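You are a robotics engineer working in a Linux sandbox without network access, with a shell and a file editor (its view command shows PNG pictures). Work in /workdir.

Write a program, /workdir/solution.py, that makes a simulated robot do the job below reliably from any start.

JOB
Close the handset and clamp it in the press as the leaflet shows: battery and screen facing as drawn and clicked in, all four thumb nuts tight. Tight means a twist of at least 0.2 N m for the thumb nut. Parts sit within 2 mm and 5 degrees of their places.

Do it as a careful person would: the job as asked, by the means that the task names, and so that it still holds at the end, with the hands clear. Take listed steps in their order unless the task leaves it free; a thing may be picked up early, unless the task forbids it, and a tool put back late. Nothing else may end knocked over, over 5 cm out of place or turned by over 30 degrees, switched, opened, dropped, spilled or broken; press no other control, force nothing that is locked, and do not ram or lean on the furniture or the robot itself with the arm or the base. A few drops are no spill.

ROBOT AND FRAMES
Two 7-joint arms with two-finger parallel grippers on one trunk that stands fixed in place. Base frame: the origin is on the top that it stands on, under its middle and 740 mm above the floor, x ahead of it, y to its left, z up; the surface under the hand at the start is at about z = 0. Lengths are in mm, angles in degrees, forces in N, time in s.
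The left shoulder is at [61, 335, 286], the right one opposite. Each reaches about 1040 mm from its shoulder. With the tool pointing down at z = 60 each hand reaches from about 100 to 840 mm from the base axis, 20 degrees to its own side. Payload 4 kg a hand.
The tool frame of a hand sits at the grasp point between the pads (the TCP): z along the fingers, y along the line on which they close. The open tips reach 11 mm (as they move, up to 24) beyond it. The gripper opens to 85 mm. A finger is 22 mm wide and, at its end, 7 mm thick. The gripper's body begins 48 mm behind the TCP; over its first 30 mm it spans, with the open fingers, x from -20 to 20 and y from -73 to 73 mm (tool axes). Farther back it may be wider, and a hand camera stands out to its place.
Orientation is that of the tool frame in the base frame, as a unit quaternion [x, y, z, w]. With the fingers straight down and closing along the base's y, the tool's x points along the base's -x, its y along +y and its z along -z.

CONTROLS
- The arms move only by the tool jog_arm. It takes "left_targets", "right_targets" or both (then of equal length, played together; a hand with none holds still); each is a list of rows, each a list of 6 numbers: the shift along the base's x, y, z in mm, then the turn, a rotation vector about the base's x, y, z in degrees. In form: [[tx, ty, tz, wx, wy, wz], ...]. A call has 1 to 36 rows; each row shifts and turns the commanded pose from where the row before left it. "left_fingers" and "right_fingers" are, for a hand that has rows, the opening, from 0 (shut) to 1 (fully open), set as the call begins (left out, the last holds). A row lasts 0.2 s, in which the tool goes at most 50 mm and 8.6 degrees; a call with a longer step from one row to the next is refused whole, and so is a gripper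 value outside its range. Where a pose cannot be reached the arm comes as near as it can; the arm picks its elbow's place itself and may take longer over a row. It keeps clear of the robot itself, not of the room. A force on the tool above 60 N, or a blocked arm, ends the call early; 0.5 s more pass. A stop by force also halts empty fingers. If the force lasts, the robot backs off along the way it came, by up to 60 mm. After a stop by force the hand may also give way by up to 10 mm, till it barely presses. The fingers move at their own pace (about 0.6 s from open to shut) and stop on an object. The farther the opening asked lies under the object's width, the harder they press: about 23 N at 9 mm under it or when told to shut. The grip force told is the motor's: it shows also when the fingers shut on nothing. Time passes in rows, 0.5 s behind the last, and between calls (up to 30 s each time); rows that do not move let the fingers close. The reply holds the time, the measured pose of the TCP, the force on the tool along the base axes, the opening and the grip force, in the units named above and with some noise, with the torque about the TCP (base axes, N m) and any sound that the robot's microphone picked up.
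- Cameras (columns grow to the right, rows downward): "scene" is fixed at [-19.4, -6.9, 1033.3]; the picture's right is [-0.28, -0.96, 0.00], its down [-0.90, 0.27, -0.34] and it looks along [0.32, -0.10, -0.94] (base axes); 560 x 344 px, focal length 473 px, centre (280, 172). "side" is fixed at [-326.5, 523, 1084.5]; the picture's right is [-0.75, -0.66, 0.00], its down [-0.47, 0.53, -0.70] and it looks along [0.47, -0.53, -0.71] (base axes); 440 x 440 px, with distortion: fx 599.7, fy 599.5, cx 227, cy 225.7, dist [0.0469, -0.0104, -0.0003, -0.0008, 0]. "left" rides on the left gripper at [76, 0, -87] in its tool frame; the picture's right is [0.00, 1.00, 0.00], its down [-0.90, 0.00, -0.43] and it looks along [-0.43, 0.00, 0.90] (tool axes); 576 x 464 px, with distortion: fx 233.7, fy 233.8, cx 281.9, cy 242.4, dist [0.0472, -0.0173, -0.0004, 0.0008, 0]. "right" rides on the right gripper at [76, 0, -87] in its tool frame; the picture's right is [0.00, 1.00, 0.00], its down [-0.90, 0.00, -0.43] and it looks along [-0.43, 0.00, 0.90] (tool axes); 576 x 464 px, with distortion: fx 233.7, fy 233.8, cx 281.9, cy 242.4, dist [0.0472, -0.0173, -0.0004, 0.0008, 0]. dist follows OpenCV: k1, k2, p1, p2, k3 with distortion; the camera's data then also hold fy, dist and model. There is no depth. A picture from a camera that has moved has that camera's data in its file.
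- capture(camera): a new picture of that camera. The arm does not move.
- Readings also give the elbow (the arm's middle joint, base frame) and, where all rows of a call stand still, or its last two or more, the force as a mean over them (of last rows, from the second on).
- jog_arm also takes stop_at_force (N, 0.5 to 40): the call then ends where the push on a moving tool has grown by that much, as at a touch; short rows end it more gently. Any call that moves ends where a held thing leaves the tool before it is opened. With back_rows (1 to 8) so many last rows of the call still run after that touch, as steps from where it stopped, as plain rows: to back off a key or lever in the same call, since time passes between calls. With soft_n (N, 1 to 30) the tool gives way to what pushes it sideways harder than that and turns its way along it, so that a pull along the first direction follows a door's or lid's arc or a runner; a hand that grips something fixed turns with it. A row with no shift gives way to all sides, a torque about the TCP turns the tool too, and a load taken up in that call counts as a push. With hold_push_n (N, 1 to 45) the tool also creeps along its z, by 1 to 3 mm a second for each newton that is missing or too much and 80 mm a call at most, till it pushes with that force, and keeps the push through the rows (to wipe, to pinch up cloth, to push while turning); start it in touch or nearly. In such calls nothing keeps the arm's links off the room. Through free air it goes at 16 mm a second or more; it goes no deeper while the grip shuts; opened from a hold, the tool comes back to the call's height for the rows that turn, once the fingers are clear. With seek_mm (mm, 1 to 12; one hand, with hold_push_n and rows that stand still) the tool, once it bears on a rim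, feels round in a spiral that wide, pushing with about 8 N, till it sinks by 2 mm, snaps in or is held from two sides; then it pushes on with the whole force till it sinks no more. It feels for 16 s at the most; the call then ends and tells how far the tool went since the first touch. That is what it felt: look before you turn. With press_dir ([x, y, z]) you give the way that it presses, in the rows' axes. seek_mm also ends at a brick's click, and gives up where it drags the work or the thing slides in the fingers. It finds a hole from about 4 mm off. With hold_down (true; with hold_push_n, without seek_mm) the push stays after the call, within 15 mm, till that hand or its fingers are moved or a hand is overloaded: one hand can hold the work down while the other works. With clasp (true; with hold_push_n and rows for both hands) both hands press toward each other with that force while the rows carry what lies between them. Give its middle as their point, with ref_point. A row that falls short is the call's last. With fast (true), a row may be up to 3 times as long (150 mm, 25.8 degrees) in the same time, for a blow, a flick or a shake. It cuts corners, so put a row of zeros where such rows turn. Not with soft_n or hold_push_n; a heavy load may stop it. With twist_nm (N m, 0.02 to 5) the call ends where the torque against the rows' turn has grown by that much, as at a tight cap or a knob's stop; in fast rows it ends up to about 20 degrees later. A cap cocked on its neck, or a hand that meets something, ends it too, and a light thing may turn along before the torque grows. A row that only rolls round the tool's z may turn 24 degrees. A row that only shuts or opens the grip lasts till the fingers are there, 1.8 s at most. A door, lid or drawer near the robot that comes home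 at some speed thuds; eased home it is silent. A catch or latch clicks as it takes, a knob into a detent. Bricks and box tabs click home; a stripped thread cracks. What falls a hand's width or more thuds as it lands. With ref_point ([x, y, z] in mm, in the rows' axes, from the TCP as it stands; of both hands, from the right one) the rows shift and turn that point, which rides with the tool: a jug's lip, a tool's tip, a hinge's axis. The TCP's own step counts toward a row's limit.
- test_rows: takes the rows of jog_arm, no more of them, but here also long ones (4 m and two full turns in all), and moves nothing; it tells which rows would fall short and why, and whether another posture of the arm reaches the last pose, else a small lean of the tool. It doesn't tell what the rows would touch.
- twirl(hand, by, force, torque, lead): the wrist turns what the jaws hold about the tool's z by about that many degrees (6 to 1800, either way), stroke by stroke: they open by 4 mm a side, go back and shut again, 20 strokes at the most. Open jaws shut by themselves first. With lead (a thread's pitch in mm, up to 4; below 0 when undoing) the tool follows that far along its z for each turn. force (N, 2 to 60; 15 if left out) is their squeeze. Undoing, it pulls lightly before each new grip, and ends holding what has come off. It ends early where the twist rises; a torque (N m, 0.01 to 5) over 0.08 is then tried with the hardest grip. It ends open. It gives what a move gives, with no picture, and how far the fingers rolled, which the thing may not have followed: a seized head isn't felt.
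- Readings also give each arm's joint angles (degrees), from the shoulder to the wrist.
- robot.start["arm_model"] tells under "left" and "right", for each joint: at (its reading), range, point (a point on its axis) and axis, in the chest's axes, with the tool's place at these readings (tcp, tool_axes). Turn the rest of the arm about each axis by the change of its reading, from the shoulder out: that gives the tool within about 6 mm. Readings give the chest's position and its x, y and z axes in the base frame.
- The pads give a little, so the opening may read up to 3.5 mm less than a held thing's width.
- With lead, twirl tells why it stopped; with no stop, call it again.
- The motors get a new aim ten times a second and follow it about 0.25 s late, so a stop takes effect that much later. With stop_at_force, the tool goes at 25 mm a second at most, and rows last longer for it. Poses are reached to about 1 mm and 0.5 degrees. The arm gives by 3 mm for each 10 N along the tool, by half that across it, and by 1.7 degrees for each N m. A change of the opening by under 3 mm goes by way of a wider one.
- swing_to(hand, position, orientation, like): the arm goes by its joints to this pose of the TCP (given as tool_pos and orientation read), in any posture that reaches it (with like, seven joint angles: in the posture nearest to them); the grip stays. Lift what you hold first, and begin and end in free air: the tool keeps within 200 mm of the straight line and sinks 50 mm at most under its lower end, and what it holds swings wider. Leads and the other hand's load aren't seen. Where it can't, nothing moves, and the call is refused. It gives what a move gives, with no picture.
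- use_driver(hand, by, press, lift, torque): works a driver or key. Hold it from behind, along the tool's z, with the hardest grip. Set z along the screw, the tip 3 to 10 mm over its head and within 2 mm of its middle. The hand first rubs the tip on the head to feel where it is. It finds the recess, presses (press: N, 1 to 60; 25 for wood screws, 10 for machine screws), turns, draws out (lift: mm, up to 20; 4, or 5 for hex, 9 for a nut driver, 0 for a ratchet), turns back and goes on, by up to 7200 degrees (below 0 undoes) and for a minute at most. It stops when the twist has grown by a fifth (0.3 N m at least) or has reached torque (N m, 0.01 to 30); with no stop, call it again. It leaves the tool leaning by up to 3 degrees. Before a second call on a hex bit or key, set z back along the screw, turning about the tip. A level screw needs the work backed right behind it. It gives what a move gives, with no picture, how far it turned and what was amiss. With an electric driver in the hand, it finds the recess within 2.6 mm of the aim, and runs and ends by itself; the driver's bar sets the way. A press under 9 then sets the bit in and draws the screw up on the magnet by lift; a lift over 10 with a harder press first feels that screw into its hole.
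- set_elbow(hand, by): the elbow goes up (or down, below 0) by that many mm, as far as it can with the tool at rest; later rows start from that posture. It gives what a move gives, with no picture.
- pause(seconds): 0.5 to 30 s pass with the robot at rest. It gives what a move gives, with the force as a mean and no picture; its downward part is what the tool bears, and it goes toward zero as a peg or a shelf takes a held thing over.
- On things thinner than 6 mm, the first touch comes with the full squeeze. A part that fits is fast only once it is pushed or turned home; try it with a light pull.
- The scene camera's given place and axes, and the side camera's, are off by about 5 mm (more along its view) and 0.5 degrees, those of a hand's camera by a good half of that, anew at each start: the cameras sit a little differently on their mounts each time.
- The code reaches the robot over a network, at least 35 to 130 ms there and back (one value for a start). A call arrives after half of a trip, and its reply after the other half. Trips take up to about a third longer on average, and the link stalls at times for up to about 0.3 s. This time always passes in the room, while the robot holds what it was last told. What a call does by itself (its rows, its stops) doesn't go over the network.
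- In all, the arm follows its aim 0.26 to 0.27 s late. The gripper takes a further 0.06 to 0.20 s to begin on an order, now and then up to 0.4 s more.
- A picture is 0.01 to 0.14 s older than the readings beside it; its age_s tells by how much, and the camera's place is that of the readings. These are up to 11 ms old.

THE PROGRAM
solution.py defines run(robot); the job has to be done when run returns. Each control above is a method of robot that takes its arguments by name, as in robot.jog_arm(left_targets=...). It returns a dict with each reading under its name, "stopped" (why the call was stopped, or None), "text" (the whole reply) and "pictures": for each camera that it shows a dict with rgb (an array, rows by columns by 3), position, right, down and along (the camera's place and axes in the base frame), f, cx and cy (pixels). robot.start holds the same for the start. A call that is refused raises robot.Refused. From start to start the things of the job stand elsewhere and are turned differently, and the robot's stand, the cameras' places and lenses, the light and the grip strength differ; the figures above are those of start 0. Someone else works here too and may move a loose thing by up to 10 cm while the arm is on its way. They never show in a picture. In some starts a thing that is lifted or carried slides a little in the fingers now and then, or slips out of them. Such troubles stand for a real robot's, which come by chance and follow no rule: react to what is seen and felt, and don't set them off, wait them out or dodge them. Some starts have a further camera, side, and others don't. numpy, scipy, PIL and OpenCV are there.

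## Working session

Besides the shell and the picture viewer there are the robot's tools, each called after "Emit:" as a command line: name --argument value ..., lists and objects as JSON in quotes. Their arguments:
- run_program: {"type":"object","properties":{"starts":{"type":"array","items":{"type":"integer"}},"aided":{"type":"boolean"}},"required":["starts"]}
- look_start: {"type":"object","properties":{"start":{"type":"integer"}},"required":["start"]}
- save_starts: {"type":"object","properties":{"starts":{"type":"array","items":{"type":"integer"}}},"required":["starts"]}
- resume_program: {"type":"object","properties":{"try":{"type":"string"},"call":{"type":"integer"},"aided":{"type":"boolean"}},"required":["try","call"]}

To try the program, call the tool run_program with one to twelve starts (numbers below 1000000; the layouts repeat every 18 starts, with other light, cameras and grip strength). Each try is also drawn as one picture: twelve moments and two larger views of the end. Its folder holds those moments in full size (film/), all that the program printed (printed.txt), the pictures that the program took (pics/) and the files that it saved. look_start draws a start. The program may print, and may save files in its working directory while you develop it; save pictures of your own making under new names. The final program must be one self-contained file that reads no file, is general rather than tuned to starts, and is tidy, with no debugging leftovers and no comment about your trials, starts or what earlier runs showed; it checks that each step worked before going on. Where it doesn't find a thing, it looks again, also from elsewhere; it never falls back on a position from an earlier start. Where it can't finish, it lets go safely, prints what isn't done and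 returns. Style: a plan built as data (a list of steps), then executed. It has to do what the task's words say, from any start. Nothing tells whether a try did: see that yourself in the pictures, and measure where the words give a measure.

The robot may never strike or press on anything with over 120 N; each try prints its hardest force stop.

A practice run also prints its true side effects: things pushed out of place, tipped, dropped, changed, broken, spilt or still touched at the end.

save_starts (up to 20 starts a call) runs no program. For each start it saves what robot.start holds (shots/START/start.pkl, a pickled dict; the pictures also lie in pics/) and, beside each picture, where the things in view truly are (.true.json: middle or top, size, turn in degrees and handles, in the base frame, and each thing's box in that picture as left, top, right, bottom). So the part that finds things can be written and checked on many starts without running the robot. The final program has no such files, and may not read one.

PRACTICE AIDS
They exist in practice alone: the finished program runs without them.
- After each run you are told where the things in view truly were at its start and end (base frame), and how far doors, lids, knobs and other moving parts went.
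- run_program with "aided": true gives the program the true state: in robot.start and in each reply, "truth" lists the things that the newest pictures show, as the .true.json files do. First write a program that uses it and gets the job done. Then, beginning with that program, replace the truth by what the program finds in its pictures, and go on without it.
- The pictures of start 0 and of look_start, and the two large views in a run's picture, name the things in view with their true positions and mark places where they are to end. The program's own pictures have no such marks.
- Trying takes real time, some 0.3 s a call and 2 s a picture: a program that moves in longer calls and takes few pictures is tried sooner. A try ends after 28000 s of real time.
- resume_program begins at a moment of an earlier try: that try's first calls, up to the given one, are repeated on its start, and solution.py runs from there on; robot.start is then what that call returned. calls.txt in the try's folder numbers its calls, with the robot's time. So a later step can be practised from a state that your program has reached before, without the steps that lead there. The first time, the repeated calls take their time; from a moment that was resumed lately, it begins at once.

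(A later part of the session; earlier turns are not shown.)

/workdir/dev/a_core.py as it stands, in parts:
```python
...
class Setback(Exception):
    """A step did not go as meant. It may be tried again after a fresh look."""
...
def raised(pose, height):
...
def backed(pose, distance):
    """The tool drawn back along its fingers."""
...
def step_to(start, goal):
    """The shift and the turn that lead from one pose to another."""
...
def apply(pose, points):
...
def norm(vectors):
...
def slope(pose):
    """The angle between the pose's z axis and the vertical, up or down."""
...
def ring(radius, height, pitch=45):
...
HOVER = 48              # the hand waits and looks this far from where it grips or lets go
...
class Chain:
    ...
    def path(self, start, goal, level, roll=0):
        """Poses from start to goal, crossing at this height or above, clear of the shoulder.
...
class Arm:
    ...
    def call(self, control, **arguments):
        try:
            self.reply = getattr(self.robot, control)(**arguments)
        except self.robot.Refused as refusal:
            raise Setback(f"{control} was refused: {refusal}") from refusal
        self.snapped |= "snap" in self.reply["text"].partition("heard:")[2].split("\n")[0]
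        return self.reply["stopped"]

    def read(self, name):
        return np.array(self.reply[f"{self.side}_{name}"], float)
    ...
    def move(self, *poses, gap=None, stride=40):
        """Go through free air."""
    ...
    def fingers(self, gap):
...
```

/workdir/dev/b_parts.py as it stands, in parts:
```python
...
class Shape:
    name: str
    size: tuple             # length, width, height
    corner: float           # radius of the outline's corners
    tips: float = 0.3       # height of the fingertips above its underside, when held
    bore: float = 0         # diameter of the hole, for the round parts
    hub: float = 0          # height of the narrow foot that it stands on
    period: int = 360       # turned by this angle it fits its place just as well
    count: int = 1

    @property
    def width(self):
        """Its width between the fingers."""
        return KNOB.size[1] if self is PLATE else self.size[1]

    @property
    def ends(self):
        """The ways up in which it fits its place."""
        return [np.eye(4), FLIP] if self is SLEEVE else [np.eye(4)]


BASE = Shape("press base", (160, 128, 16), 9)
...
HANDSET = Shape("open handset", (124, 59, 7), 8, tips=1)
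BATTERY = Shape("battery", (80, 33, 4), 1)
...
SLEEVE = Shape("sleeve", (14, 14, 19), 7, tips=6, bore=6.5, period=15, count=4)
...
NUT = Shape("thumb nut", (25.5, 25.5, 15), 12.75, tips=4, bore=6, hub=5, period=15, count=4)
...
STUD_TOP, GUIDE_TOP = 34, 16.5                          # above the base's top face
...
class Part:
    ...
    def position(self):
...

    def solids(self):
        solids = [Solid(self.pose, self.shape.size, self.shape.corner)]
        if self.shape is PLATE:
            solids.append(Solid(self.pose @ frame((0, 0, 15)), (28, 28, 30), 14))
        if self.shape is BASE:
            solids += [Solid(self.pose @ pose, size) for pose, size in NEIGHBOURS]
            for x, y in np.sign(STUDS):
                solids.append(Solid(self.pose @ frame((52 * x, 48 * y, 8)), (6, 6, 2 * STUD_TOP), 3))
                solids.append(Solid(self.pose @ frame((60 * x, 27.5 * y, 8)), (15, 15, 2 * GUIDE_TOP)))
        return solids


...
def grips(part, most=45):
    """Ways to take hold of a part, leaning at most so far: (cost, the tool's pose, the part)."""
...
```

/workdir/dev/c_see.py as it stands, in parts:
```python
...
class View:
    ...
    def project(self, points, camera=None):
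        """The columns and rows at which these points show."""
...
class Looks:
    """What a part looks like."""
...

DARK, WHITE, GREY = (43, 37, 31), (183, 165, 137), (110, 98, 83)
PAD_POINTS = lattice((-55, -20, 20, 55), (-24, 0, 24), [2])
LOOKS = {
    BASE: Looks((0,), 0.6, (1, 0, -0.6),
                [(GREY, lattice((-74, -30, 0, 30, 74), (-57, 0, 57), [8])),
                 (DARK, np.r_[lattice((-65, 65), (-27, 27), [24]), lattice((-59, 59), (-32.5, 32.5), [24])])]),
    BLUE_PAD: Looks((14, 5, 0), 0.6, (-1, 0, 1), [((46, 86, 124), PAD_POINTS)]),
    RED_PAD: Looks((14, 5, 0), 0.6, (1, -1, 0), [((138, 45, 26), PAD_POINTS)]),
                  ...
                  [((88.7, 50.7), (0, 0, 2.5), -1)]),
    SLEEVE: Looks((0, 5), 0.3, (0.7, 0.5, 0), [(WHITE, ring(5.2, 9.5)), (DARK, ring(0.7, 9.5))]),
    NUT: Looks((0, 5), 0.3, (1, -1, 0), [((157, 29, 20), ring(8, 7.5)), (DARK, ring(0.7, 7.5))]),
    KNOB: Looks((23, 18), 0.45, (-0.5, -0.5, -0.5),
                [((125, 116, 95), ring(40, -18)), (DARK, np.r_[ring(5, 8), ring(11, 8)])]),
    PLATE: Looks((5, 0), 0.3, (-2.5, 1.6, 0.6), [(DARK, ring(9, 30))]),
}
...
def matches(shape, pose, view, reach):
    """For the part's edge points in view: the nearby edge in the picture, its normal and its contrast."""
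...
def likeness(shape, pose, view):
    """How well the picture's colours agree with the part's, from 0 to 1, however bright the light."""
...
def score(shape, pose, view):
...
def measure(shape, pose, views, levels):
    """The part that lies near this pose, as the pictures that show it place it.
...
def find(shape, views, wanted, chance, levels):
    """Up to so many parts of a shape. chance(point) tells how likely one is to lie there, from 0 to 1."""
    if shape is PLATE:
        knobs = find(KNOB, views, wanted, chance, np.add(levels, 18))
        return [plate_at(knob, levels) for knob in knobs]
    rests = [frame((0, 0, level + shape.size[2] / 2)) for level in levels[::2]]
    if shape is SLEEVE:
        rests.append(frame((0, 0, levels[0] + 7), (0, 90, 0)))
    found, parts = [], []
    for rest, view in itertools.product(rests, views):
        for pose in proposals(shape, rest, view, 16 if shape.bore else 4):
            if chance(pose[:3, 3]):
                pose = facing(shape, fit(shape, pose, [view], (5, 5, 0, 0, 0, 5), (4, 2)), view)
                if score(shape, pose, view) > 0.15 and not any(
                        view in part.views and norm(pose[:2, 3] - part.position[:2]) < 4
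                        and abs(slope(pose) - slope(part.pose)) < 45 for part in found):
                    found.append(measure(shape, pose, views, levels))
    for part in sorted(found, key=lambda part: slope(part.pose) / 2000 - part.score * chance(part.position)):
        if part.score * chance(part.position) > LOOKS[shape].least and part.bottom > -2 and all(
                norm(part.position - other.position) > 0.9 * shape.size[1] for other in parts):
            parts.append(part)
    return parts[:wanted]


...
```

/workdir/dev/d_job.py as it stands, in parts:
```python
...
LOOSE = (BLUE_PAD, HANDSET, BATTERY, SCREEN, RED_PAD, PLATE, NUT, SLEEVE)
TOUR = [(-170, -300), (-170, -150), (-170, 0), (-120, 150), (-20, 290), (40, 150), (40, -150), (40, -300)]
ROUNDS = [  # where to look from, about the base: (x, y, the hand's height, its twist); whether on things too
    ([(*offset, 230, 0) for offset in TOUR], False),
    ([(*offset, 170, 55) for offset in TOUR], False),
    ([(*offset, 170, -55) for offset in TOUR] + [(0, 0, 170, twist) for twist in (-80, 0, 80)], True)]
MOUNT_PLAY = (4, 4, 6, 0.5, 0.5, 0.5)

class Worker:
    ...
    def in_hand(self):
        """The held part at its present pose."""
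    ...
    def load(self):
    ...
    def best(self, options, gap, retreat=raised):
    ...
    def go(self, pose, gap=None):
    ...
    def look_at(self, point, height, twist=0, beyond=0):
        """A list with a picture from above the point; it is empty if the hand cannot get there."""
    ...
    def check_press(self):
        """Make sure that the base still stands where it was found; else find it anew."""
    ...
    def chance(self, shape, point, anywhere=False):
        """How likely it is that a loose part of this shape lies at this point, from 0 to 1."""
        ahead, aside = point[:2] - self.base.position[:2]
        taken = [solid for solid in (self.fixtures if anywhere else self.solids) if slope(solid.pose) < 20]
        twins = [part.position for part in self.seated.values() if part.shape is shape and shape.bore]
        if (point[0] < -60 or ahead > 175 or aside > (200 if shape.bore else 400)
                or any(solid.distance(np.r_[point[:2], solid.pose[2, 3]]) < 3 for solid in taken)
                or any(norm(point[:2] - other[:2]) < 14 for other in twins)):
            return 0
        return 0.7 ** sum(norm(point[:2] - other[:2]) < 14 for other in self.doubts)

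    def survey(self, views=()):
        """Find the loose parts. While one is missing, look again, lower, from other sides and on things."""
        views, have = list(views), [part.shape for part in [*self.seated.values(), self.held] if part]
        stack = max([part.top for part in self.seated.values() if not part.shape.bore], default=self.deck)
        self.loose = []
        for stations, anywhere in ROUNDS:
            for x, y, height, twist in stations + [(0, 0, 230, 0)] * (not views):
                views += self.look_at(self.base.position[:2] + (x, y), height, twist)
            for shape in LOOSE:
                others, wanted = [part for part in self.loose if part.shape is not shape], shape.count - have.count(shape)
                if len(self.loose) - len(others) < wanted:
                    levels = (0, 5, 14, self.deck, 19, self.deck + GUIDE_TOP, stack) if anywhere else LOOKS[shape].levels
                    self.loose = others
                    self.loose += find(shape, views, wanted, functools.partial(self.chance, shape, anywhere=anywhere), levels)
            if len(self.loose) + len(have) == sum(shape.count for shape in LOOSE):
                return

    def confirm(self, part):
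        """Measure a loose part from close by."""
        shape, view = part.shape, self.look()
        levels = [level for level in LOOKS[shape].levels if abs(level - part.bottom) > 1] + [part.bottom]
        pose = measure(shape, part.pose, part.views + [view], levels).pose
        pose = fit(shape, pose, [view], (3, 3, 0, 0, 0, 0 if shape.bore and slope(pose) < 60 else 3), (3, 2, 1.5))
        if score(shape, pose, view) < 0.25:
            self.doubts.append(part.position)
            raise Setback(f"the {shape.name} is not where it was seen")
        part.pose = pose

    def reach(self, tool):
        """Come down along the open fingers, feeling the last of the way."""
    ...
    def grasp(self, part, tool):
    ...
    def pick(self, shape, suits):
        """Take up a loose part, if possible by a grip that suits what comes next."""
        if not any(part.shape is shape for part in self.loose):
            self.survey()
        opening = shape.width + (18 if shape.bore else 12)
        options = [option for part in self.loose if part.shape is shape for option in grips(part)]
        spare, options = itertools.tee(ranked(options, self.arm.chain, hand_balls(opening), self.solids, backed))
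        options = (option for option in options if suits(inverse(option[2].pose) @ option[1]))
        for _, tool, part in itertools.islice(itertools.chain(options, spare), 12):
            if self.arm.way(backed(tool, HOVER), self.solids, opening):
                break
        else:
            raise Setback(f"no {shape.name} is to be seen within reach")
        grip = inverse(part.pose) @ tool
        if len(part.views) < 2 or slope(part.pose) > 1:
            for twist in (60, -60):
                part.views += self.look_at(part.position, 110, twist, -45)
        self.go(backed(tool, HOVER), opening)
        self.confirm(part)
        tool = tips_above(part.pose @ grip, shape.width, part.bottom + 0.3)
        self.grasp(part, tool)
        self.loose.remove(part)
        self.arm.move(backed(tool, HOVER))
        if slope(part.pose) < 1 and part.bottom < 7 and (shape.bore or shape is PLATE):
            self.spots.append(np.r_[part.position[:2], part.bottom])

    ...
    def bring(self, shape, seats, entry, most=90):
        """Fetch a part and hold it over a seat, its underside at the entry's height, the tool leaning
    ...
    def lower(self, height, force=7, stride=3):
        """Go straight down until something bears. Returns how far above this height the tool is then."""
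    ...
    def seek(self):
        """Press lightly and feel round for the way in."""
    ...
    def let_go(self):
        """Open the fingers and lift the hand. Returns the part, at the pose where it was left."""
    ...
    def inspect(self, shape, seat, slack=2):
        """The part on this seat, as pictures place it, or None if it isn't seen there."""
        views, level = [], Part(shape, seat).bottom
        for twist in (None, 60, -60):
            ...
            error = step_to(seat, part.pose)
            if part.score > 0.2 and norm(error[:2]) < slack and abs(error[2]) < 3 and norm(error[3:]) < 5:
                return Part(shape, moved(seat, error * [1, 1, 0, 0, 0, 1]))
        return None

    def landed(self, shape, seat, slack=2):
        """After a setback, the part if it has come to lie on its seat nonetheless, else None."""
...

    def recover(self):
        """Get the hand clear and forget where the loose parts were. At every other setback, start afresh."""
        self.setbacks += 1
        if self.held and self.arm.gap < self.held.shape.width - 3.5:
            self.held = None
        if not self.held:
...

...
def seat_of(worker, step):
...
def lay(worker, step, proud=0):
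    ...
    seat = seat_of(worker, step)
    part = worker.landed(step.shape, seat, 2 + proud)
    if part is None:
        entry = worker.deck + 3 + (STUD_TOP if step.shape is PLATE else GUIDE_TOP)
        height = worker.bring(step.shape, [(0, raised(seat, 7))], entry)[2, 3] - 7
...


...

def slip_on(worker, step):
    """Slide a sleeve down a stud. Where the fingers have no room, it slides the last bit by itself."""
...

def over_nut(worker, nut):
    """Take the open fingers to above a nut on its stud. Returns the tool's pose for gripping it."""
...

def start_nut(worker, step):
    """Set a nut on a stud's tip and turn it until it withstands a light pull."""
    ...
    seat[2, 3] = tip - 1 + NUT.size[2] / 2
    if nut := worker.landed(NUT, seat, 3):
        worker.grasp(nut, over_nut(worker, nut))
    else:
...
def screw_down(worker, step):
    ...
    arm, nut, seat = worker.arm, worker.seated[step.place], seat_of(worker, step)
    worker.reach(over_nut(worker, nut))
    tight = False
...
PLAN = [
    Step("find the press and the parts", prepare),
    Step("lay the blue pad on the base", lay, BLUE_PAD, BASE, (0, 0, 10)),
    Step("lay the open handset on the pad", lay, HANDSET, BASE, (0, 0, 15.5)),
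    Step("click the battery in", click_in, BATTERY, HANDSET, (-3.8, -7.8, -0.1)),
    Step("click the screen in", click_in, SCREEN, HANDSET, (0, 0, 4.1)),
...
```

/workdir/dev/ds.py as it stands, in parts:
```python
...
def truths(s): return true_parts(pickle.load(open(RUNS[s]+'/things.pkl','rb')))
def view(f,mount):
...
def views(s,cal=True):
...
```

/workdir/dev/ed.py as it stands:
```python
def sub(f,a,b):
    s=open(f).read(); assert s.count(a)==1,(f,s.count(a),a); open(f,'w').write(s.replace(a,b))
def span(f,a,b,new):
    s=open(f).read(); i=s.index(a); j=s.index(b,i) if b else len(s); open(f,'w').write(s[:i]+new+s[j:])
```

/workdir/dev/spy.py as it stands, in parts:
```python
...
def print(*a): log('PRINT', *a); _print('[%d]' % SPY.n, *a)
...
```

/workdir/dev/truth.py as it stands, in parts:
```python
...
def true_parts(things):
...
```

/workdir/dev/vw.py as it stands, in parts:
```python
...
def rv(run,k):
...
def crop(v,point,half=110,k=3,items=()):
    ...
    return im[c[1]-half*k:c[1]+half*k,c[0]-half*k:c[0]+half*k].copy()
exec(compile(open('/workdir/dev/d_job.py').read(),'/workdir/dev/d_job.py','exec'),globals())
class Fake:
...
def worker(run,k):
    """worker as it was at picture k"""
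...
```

```bash
cd /workdir/dev; cat > /tmp/t.py <<'EOF'
import sys; sys.path.insert(0,'/workdir/dev')
from vw import *
from scipy.linalg import eigh
def lam(shape,pose,view):
    points, targets, across, contrast = matches(shape, pose, view, 1.5)
    w=contrast * np.exp(-(norm(view.project(apply(pose, points)) - targets) / 1.2) ** 2)
    return eigh(across.T*w@across,across.T@across,eigvals_only=True)
ims=[]
def rep(tag,pose,V):
    p=measure(SLEEVE,pose,V,(0,5)); vs=sorted(p.views,key=lambda v:-score(SLEEVE,p.pose,v))[:3]
    print(tag,p.position.round(),round(p.score,2),[(lam(SLEEVE,p.pose,v).round(2).tolist(),round(likeness(SLEEVE,p.pose,v),2)) for v in vs])
    ims.append(crop(vs[0],p.position,25,5)); ims.append(crop(vs[1%len(vs)],p.position,25,5))
for s in (0,12,1,9,13,14):
    V=views(s)[:9]; T=[p for p in truths(s) if p.shape is SLEEVE]
    for p in T:
        if p.tilt>60: rep('TRUE %d'%s,p.pose,V)
    for f in [f for f in find(SLEEVE,V,8,lambda p:float(p[0]<520),(0,5)) if min(norm(f.position-p.position) for p in T)>8][:1+(s==12)]: rep('false %d'%s,f.pose,V)
cv2.imwrite('/tmp/a.png',np.vstack([np.hstack(ims[i:i+6]) for i in range(0,len(ims)-5,6)]))
EOF
python /tmp/t.py
```

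```text
TRUE 0 [ 193. -283.    8.] 0.72 [([0.85, 0.93], np.float64(0.87)), ([0.71, 0.89], np.float64(0.84)), ([0.59, 0.75], np.float64(0.82))]
false 0 [399.  48.  14.] 0.57 [([0.54, 0.93], np.float64(0.84)), ([0.53, 0.72], np.float64(0.82)), ([0.58, 0.68], np.float64(0.81))]
TRUE 12 [ 298. -368.    8.] 0.64 [([0.74, 0.76], np.float64(0.89)), ([0.75, 0.87], np.float64(0.77)), ([0.74, 0.84], np.float64(0.75))]
false 12 [354.  94.  17.] 0.72 [([0.83, 0.88], np.float64(0.91)), ([0.67, 0.82], np.float64(0.87)), ([0.73, 0.96], np.float64(0.71))]
false 12 [ 349. -395.    5.] 0.61 [([0.45, 0.83], np.float64(0.98)), ([0.41, 0.86], np.float64(0.96)), ([0.41, 0.69], np.float64(0.98))]
false 1 [81. 85. 13.] 0.63 [([0.71, 0.93], np.float64(0.95)), ([0.31, 0.79], np.float64(0.98)), ([0.31, 0.47], np.float64(1.0))]
false 9 [327.  90.  17.] 0.67 [([0.62, 0.95], np.float64(0.93)), ([0.64, 0.84], np.float64(0.79)), ([0.83, 0.96], np.float64(0.64))]
false 13 [352.  84.  17.] 0.67 [([0.58, 0.91], np.float64(0.96)), ([0.55, 0.83], np.float64(0.84)), ([0.64, 0.93], np.float64(0.67))]
false 14 [396.  43.  14.] 0.67 [([0.86, 0.91], np.float64(0.95)), ([0.53, 0.65], np.float64(0.89)), ([0.7, 0.93], np.float64(0.64))]
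```

View /tmp/a.png

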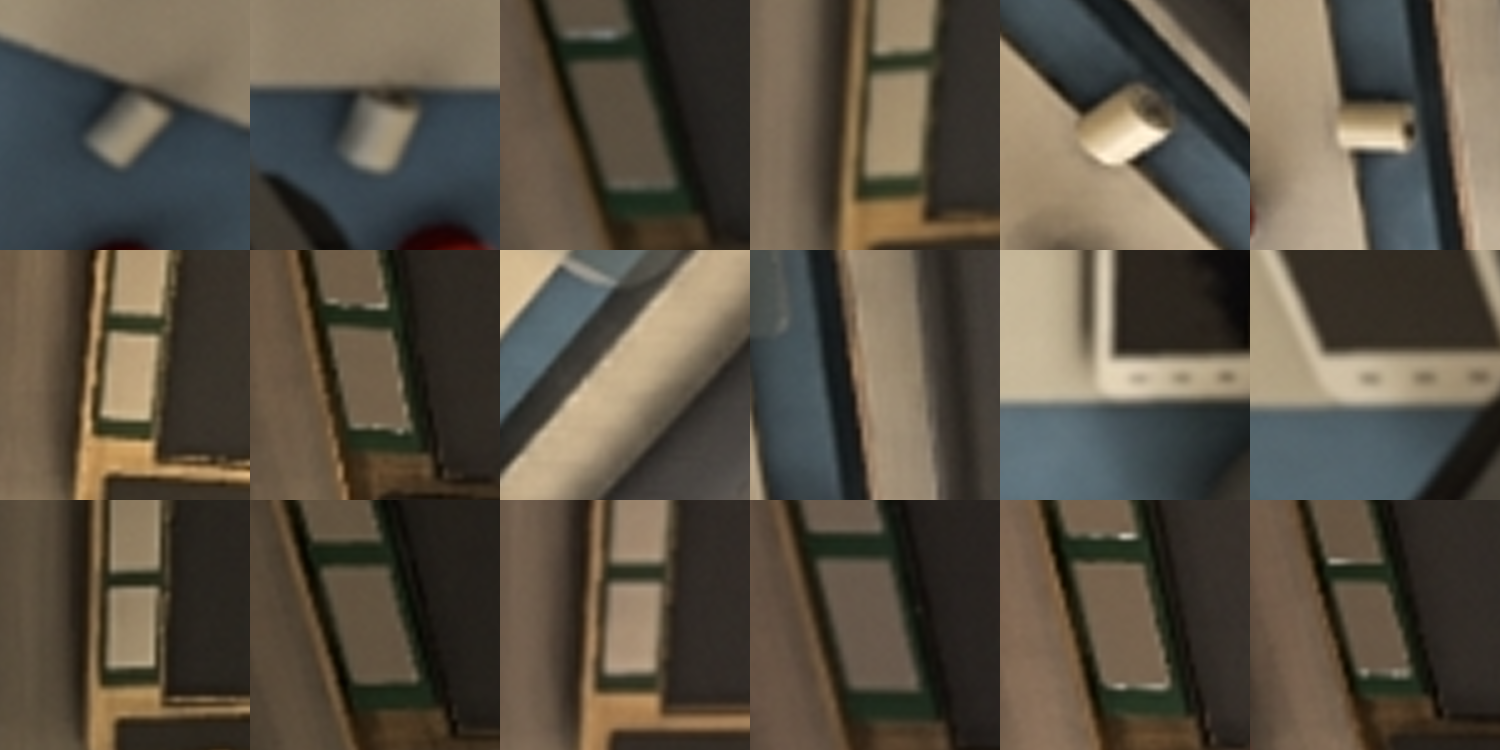

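```bash
cd /workdir/dev; cat > /tmp/e6.py <<'EOF'
from ed import *
F='d_job.py'
span(F,'ROUNDS = [','MOUNT_PLAY','''ROUNDS = [  # where to look from, about the base: x, y, the hand's height and its twist
    [(*offset, 230, 0) for offset in TOUR],
    [(*offset, 170, 55) for offset in TOUR],
    [(*offset, 170, -55) for offset in TOUR] + [(0, 0, 170, twist) for twist in (-80, 0, 80)]]
''')
span(F,'    def survey(','    def confirm(','''    def survey(self, views=(), needed=None):
        """Find the loose parts. While one is unsure, look again, lower and from other sides.

        In the end, the needed shape is looked for on top of other things as well.
        """
        views, have = list(views), [part.shape for part in [*self.seated.values(), self.held] if part]
        stack = max([part.top for part in self.seated.values() if not part.shape.bore], default=self.deck)
        self.loose, unsure = [], [shape for shape in LOOSE if have.count(shape) < shape.count]
        for stations in ROUNDS:
            for x, y, height, twist in stations + [(0, 0, 230, 0)] * (not views) if unsure else []:
                views += self.look_at(self.base.position[:2] + (x, y), height, twist)
            for shape in list(unsure):
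                wanted, anywhere = shape.count - have.count(shape), shape is needed and stations is ROUNDS[-1]
                levels = (0, 5, 14, self.deck, 19, self.deck + GUIDE_TOP, stack) if anywhere else LOOKS[shape].levels
                self.loose = [part for part in self.loose if part.shape is not shape]
                found = find(shape, views, wanted, functools.partial(self.chance, shape, anywhere=anywhere), levels)
                self.loose += found
                if sum(not part.lying for part in found) == wanted:
                    unsure.remove(shape)

''')
sub(F,'            self.survey()\n','            self.survey(needed=shape)\n')
sub(F,'0 if shape.bore and slope(pose) < 60 else 3','0 if shape.bore and not part.lying else 3')
sub(F,'aside > (200 if shape.bore else 400)','not -330 < aside < (200 if shape.bore else 400)')
sub('b_parts.py','''    def solids(self):''','''    @property
    def lying(self):
        return slope(self.pose) > 60

    def solids(self):''')
span('c_see.py','    for part in sorted(found, key','    return parts[:wanted]','''    for part in found:
        part.score *= chance(part.position) * (0.55 if part.lying else 1)   # any bright strip looks like a lying sleeve
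    for part in sorted(found, key=lambda part: slope(part.pose) / 2000 - part.score):
        if part.score > LOOKS[shape].least and part.bottom > -2 and all(
                norm(part.position - other.position) > 0.9 * shape.size[1] for other in parts):
            parts.append(part)
''')
sub('c_see.py','''SLEEVE: Looks((0, 5), 0.3,''','''SLEEVE: Looks((0, 5), 0.28,''')
sub('c_see.py','''NUT: Looks((0, 5), 0.3,''','''NUT: Looks((0, 5), 0.25,''')
sub('c_see.py','''key=lambda part: slope(part.pose) / 2000 - part.score):''','''key=lambda part: min(slope(part.pose), 40) / 2000 - part.score):''')
EOF
PYTHONPATH=. python /tmp/e6.py && ./mk.sh a_core b_parts c_see d_job dbg truth spy; python p11.py 2>&1 | cut -c1-200 | grep "EXTRA\|MISS\|sleeve\|nut"
cat > /tmp/t.py <<'EOF'
import sys; sys.path.insert(0,'/workdir/dev')
from vw import *
# how well are seated parts told from empty seats?
out={}
for run in sorted(glob.glob('/workdir/runs/022_start*')):
    run=run.split('/')[-1]
    for f in sorted(glob.glob(f'/workdir/runs/{run}/v*.pkl')):
        p=pickle.load(open(f,'rb'))
        if not p['tag'].startswith(('inspect','check_press')) or p['state']['held']: continue
        k=int(f[-7:-4]); v=rv(run,k); w=worker(run,k); T=true_parts(v.truth)
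        for step in PLAN[1:11]:
            if step.on is HANDSET and not any(x.shape is HANDSET for x in w.seated.values()): continue
            seat=seat_of(w,step)
            if norm(seat[:2,3]-v.tool[:2,3])>(25 if step.shape.bore else 60): continue
            there=any(t.shape is step.shape and norm(t.position[:2]-seat[:2,3])<5 for t in T)
            nxt=[s for s in PLAN[1:11] if s.place not in w.seated][:2]
            if step in nxt or step.shape.bore:
                m=measure(step.shape,seat,[v],[Part(step.shape,seat).bottom]); e=step_to(seat,m.pose); ok=norm(e[:2])<(2 if step.on is BASE else 5.5) and abs(e[2])<3 and norm(e[3:])<5
                out.setdefault((step.shape.name,there),[]).append(round(float(m.score),2)*(1 if ok else -1))
for k,x in sorted(out.items()): print(k,len(x),sorted(x)[:40] if k[1] else sorted(x)[-6:])
EOF
python /tmp/t.py
```

```text
7 EXTRA sleeve [ 200.58 -309.17    8.64] 0.32 63 3
8 EXTRA sleeve [ 335.84 -389.01   11.59] 0.32 89 2
12 EXTRA sleeve [ 323.45 -393.04    8.18] 0.31 89 2
13 EXTRA sleeve [ 307.26 -138.53    8.58] 0.31 89 8
14 EXTRA sleeve [ 334.7  -437.97   11.56] 0.34 84 2
5 EXTRA sleeve [282.54  35.04   6.6 ] 0.3 87 6
9 EXTRA sleeve [ 258.25 -396.35    5.18] 0.33 89 3
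10 EXTRA sleeve [ 350.24 -393.07    8.27] 0.3 89 2
15 EXTRA sleeve [ 203.36 -116.58    7.61] 0.3 80 5
    ODD 1 thumb nut [ 364.76 -466.01    7.5 ] [ 0.76 -1.01 -0.5 ] score 0.47 n3 tilt 4/0/0 hover 0.54
    ODD 3 thumb nut [ 264.9  -413.45    9.99] [-0.1   0.55 -0.01] score 0.81 n5 tilt 37/34/36 hover 0.89
    ODD 11 thumb nut [ 202.36 -411.62   10.25] [0.36 0.38 0.25] score 0.64 n5 tilt 26/22/25 hover 0.90
    ODD 12 thumb nut [  79.82 -247.34   12.5 ] [2.82 2.66 5.  ] score 0.39 n2 tilt 0/0/0 hover 0.15
    ODD 17 thumb nut [ 196.26 -187.92    9.14] [-0.74  0.08 -0.86] score 0.73 n8 tilt 24/23/22 hover 0.79
thumb nut 67 survey [-0.12 -0.08  0.    0.  ] [0.62 0.49 0.   0.  ] hover [-0.03  0.03  0.    0.  ] [0.49 0.48 0.   0.  ] minscore [0.31 0.31 0.35] [0.01 0.49 0.54 0.57]
    ODD 0 sleeve [ 193.42 -282.79    8.1 ] [-0.58  0.21  1.1 ] score 0.39 n5 tilt 90/86/86 hover 0.22
    ODD 1 sleeve [278.72 -56.67   7.66] [149.72 105.33  -1.84] score 0.29 n6 tilt 0/90/89 hover -1.00
    ODD 7 sleeve [ 391.95 -685.87    9.5 ] [-0.05 -2.87 -5.  ] score 0.55 n1 tilt 0/0/0 hover 0.74
    ODD 9 sleeve [ 431.9  -138.56   15.83] [-0.1  -0.56  1.33] score 0.87 n3 tilt 0/1/1 hover 0.79
    ODD 12 sleeve [ 349.44 -395.48    5.33] [ 51.44 -27.48  -1.67] score 0.34 n3 tilt 90/88/88 hover -1.00
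sleeve 67 survey [-0.38 -0.12  0.    0.  ] [0.66 0.5  0.   0.  ] hover [-0.39 -0.05  0.02  0.  ] [0.52 0.55 0.15 0.  ] minscore [0.37 0.44 0.51] [0.02 0.59 0.62 0.63]
('battery', True) 19 [-0.44, -0.37, -0.28, -0.25, 0.3, 0.31, 0.31, 0.31, 0.34, 0.39, 0.39, 0.41, 0.42, 0.42, 0.43, 0.44, 0.45, 0.48, 0.5]
('blue pad', True) 12 [0.6, 0.61, 0.63, 0.63, 0.63, 0.64, 0.64, 0.64, 0.65, 0.65, 0.66, 0.66]
('clear plate', False) 5 [-0.23, -0.21, -0.2, -0.19, 0.22]
('clear plate', True) 8 [0.3, 0.31, 0.36, 0.38, 0.41, 0.43, 0.48, 0.53]
('open handset', False) 12 [0.0, 0.0, -0.0, 0.0, 0.0, 0.0]
('open handset', True) 12 [0.59, 0.61, 0.62, 0.62, 0.63, 0.63, 0.63, 0.63, 0.65, 0.68, 0.69, 0.71]
('red pad', False) 13 [-0.08, -0.08, -0.08, -0.05, -0.05, -0.04]
('red pad', True) 10 [0.58, 0.59, 0.65, 0.65, 0.65, 0.66, 0.66, 0.67, 0.67, 0.68]
('screen', False) 21 [0.22, 0.24, 0.24, 0.26, 0.27, 0.27]
('screen', True) 10 [0.64, 0.64, 0.64, 0.65, 0.66, 0.67, 0.67, 0.69, 0.69, 0.7]
('sleeve', False) 1 [0.07]
('sleeve', True) 61 [-0.25, -0.2, -0.13, -0.08, 0.0, -0.0, 0.0, 0.0, 0.0, 0.0, 0.0, -0.0, -0.0, 0.0, 0.0, 0.0, 0.0, 0.0, -0.0, 0.01, 0.01, 0.01, 0.01, 0.02, 0.03, 0.05, 0.06, 0.07, 0.08, 0.08, 0.08, 0.1, 0.1, 0.12, 0.12, 0.12, 0.12, 0.13, 0.13, 0.14]
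```

```bash
cd /workdir/dev; cat > /tmp/t.py <<'EOF'
import sys; sys.path.insert(0,'/workdir/dev')
from vw import *
ims=[]
for run in sorted(glob.glob('/workdir/runs/022_start*')):
    run=run.split('/')[-1]; n=0
    for f in sorted(glob.glob(f'/workdir/runs/{run}/v*.pkl')):
        p=pickle.load(open(f,'rb'))
        if not p['tag'].startswith(('check_press')) or p['state']['held']: continue
        k=int(f[-7:-4]); v=rv(run,k); w=worker(run,k); S=[x for x in w.seated.values() if x.shape is SLEEVE]
        if len(S)==1+len(ims)//2%4 and not n and norm(S[-1].position[:2]-v.tool[:2,3])<25:
            n=1; ims+=[crop(v,S[-1].position,32,4),crop(v,S[-1].position,32,4,[(SLEEVE,S[-1].pose)])]
cv2.imwrite('/tmp/a.png',np.vstack([np.hstack(ims[i:i+6]) for i in range(0,len(ims)-5,6)]))
EOF
python /tmp/t.py
```

```text
(no output)
```

View /tmp/a.png

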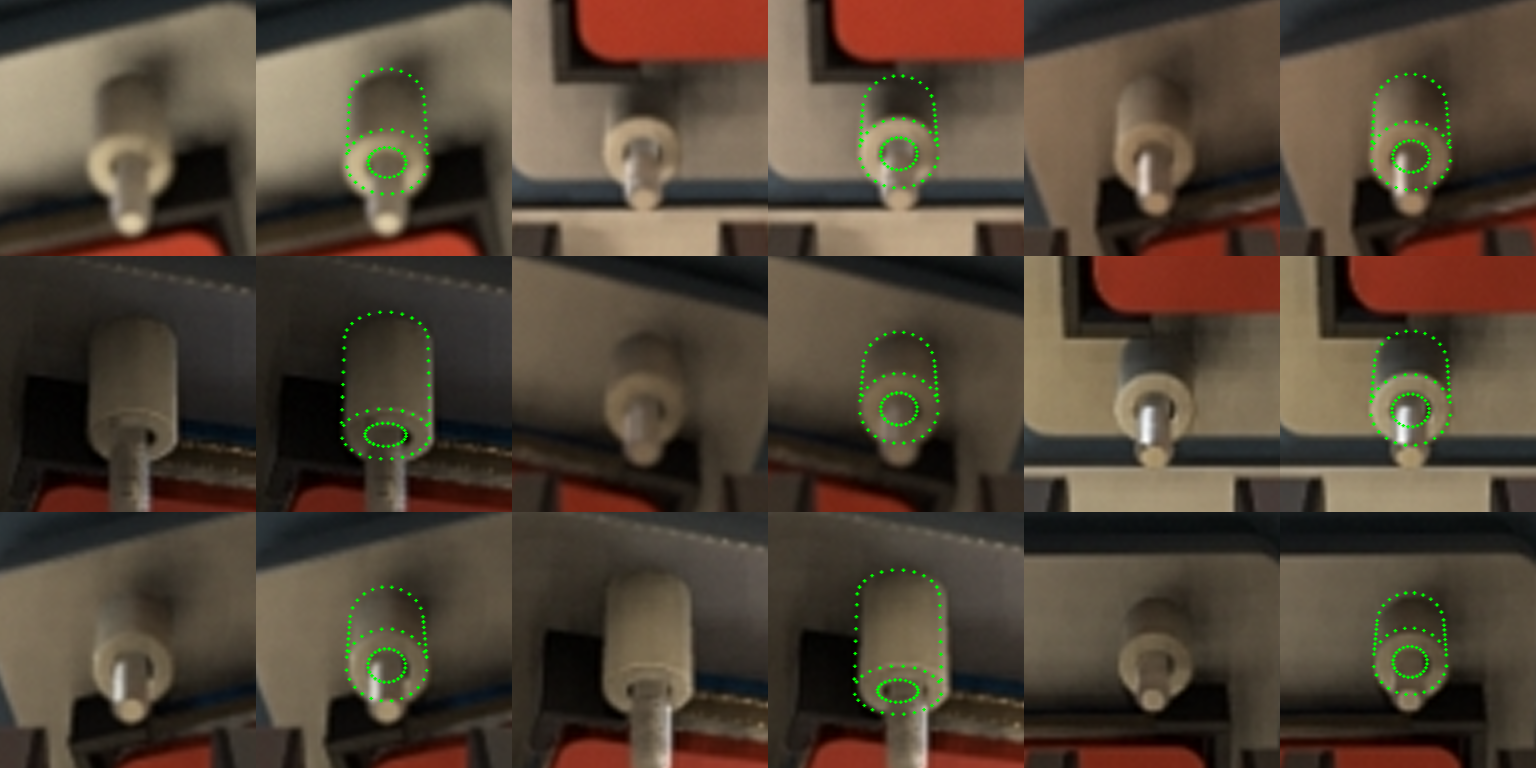

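```bash
cd /workdir/dev; cat > /tmp/e7.py <<'EOF'
from ed import *
F='d_job.py'
sub('a_core.py','''        return self.reply["stopped"]

    def read(''','''        if "left the tool" in (self.reply["stopped"] or ""):
            raise Setback("the part slipped out of the fingers")
        return self.reply["stopped"]

    def read(''')
sub(F,'''        self.setbacks += 1
''','''        self.setbacks += 1
        self.arm.call("pause", seconds=1)
''')
sub(F,'part.score > 0.2 and','part.score > 0.7 * LOOKS[shape].least and')
sub('c_see.py','[(DARK, ring(9, 30))]','[(BLACK, ring(9, 30))]')
sub('c_see.py','DARK, WHITE, GREY = (43, 37, 31),','DARK, BLACK, WHITE, GREY = (43, 37, 31), (41, 37, 33),')
span(F,'def slip_on(','def start_nut(','''def over_stud(worker, part):
    """Take the open fingers to above a part on its stud. Returns the tool's pose for gripping it."""
    opening = part.shape.width + 10
    option = worker.best(grips(part, 5), opening, backed)
    if option is None:
        raise Setback(f"the {part.shape.name} is out of reach")
    worker.go(backed(option[1], HOVER), opening)
    return option[1]


def feels_sleeve(worker, seat):
    """Whether the fingers, closing round a stud, find a sleeve on it."""
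    tool = over_stud(worker, Part(SLEEVE, raised(seat, 8)))
    worker.reach(tool)
    worker.arm.fingers(SLEEVE.width - 5)
    found = worker.arm.gap > SLEEVE.width - 2.5
    worker.arm.fingers(SLEEVE.width + 8)
    worker.arm.move(backed(tool, HOVER))
    return found


def slip_on(worker, step):
    """Slide a sleeve down a stud. Where the fingers have no room, it slides the last bit by itself."""
    seat, tip = seat_of(worker, step), worker.deck + STUD_TOP
    if not (worker.in_doubt and feels_sleeve(worker, seat)):
        height = worker.bring(SLEEVE, [(0, seat), (20, raised(seat, 16))], tip + 3)[2, 3]
        if worker.lower(height, force=4) > 3:
            worker.seek()
        if worker.in_hand.bottom > tip - 9:
            raise Setback("the sleeve did not go onto its stud")
        worker.let_go()
    worker.seated[step.place] = Part(SLEEVE, seat)
    worker.check_press()


''')
sub(F,'''    if nut := worker.landed(NUT, seat, 3):
        worker.grasp(nut, over_nut(worker, nut))''','''    if nut := worker.in_doubt and worker.inspect(NUT, seat, 3):
        worker.grasp(nut, over_stud(worker, nut))''')
sub(F,'worker.reach(over_nut(worker, nut))','worker.reach(over_stud(worker, nut))')
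sub(F,'''    part = worker.landed(step.shape, seat, 2 + proud)
    if part is None:
''','''    part = worker.in_doubt and worker.inspect(step.shape, seat, 2 + proud)
    if not part:
''')
sub(F,'''    if part is None:
        raise Setback(f"the {step.shape.name} is not seen''','''    if not part:
        raise Setback(f"the {step.shape.name} is not seen''')
span(F,'    def landed(','    def recover(','')
sub(F,'''    @property
    def load(self):''','''    @property
    def in_doubt(self):
        """Whether a setback may have left the step's part in its place all the same."""
        return self.setbacks > 0 and not self.held

    @property
    def load(self):''')
EOF
PYTHONPATH=. python /tmp/e7.py && ./mk.sh a_core b_parts c_see d_job dbg truth spy; python /tmp/t2.py 2>/dev/null; cat > /tmp/t.py <<'EOF'
import sys; sys.path.insert(0,'/workdir/dev')
from vw import *
out={}
for run in sorted(glob.glob('/workdir/runs/022_start*')):
    run=run.split('/')[-1]
    for f in sorted(glob.glob(f'/workdir/runs/{run}/v*.pkl')):
        p=pickle.load(open(f,'rb'))
        if not p['tag'].startswith(('inspect','check_press')) or p['state']['held']: continue
        k=int(f[-7:-4]); v=rv(run,k); w=worker(run,k); T=true_parts(v.truth)
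        for step in [PLAN[10],PLAN[3]]:
            if step.on is HANDSET and not any(x.shape is HANDSET for x in w.seated.values()): continue
            seat=seat_of(w,step)
            if norm(seat[:2,3]-v.tool[:2,3])>80: continue
            there=any(t.shape is step.shape and norm(t.position[:2]-seat[:2,3])<5 for t in T)
            if step.place not in w.seated and (step.shape is BATTERY or len(w.seated)>7):
                m=measure(step.shape,seat,[v],[Part(step.shape,seat).bottom]); e=step_to(seat,m.pose); ok=norm(e[:2])<(2 if step.on is BASE else 5.5) and abs(e[2])<3 and norm(e[3:])<5
                out.setdefault((step.shape.name,there),[]).append(round(float(m.score),2)*(1 if ok else -1))
                if there and not ok: print(run,k,e)
for k,x in sorted(out.items()): print(k,len(x),sorted(x))
EOF
python /tmp/t.py
```

```text
022_start0 25 [ 2.2  -2.19  1.52 -7.13  2.57 -1.43]
022_start0 27 [ 0.56  3.02 -0.14  2.54 -4.47 -0.88]
022_start0 81 [ 2.24  3.02 -0.89 -0.75  9.64 -0.12]
022_start17 51 [ 0.45  1.61 -0.05  5.75 13.03  1.06]
('battery', True) 19 [-0.44, -0.37, -0.28, -0.25, 0.3, 0.31, 0.31, 0.31, 0.34, 0.39, 0.39, 0.41, 0.42, 0.42, 0.43, 0.44, 0.45, 0.48, 0.5]
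('clear plate', False) 21 [-0.16, -0.07, -0.05, 0.0, 0.0, 0.0, 0.0, 0.0, 0.0, -0.0, -0.0, 0.0, 0.0, -0.0, 0.0, 0.0, 0.0, 0.0, -0.0, -0.0, 0.05]
('clear plate', True) 8 [0.28, 0.31, 0.34, 0.36, 0.37, 0.38, 0.39, 0.41]
```

```bash
cd /workdir/dev; ls; wc -l *.py; cat mk.sh; cat lg.sh; ./mk.sh a_core b_parts c_see d_job dbg truth spy; python3 -m py_compile ../solution.py && echo ok
```

```text
a.png
a_core.bak
a_core.py
b.png
b_parts.bak
b_parts.py
c.png
c1.py
c2.py
c3.py
c_see.bak
c_see.py
cal005.npy
cals.pkl
d_job.py
data.py
dbg.py
ds.py
e_survey.py
ed.py
k1.py
kin.py
lg.sh
m1.py
mk.sh
mkres.py
mont.py
moved.py
p1.py
p10.py
p11.py
p12.py
p13.py
p2.py
p3.py
p4.py
p5.py
p6.py
p7.py
p8.py
p9.py
q1.py
q2.py
spy.py
t1.py
t2.py
t3.py
tab.py
truth.py
vis0.py
vw.py
x1.py
xlib.py
   372 a_core.py
   127 b_parts.py
    25 c1.py
    14 c2.py
     9 c3.py
   307 c_see.py
   489 d_job.py
    15 data.py
    30 dbg.py
    30 ds.py
    32 e_survey.py
     4 ed.py
    17 k1.py
    28 kin.py
    24 m1.py
    22 mkres.py
    12 mont.py
    11 moved.py
    12 p1.py
    27 p10.py
    26 p11.py
    14 p12.py
     6 p13.py
     7 p2.py
    15 p3.py
    13 p4.py
    28 p5.py
    20 p6.py
    16 p7.py
    18 p8.py
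    25 p9.py
     4 q1.py
     5 q2.py
    52 spy.py
    10 t1.py
    19 t2.py
     5 t3.py
     9 tab.py
    12 truth.py
    63 vis0.py
    18 vw.py
     5 x1.py
    94 xlib.py
  2091 total
#!/bin/bash
# mk.sh parts... -> solution.py
cd /workdir/dev; for f in "$@"; do cat $f.py; echo; echo; done > ../solution.py; python -m py_compile ../solution.py
#!/bin/bash
# lg.sh run from to : compact log
awk -v a="#$2 " -v b="#$3 " 'index($0,a){f=1} index($0,b){exit} f' /workdir/runs/$1/log.txt | sed -E 's/ J\[[^]]*\] E\[[^]]*\]//; s/stopped in row ([0-9]+) \(right hand\): the force on the tool changed.*/STOP\1/; s/the right tool went since the first touch/went/; s/ cpu [0-9.]+$//; s/jog_a targ=/j/; s/ Tz-?[0-9.]+//' | grep -v "pause\|^@ pick\|^@ bring" | cut -c1-${4:-170}
ok
```

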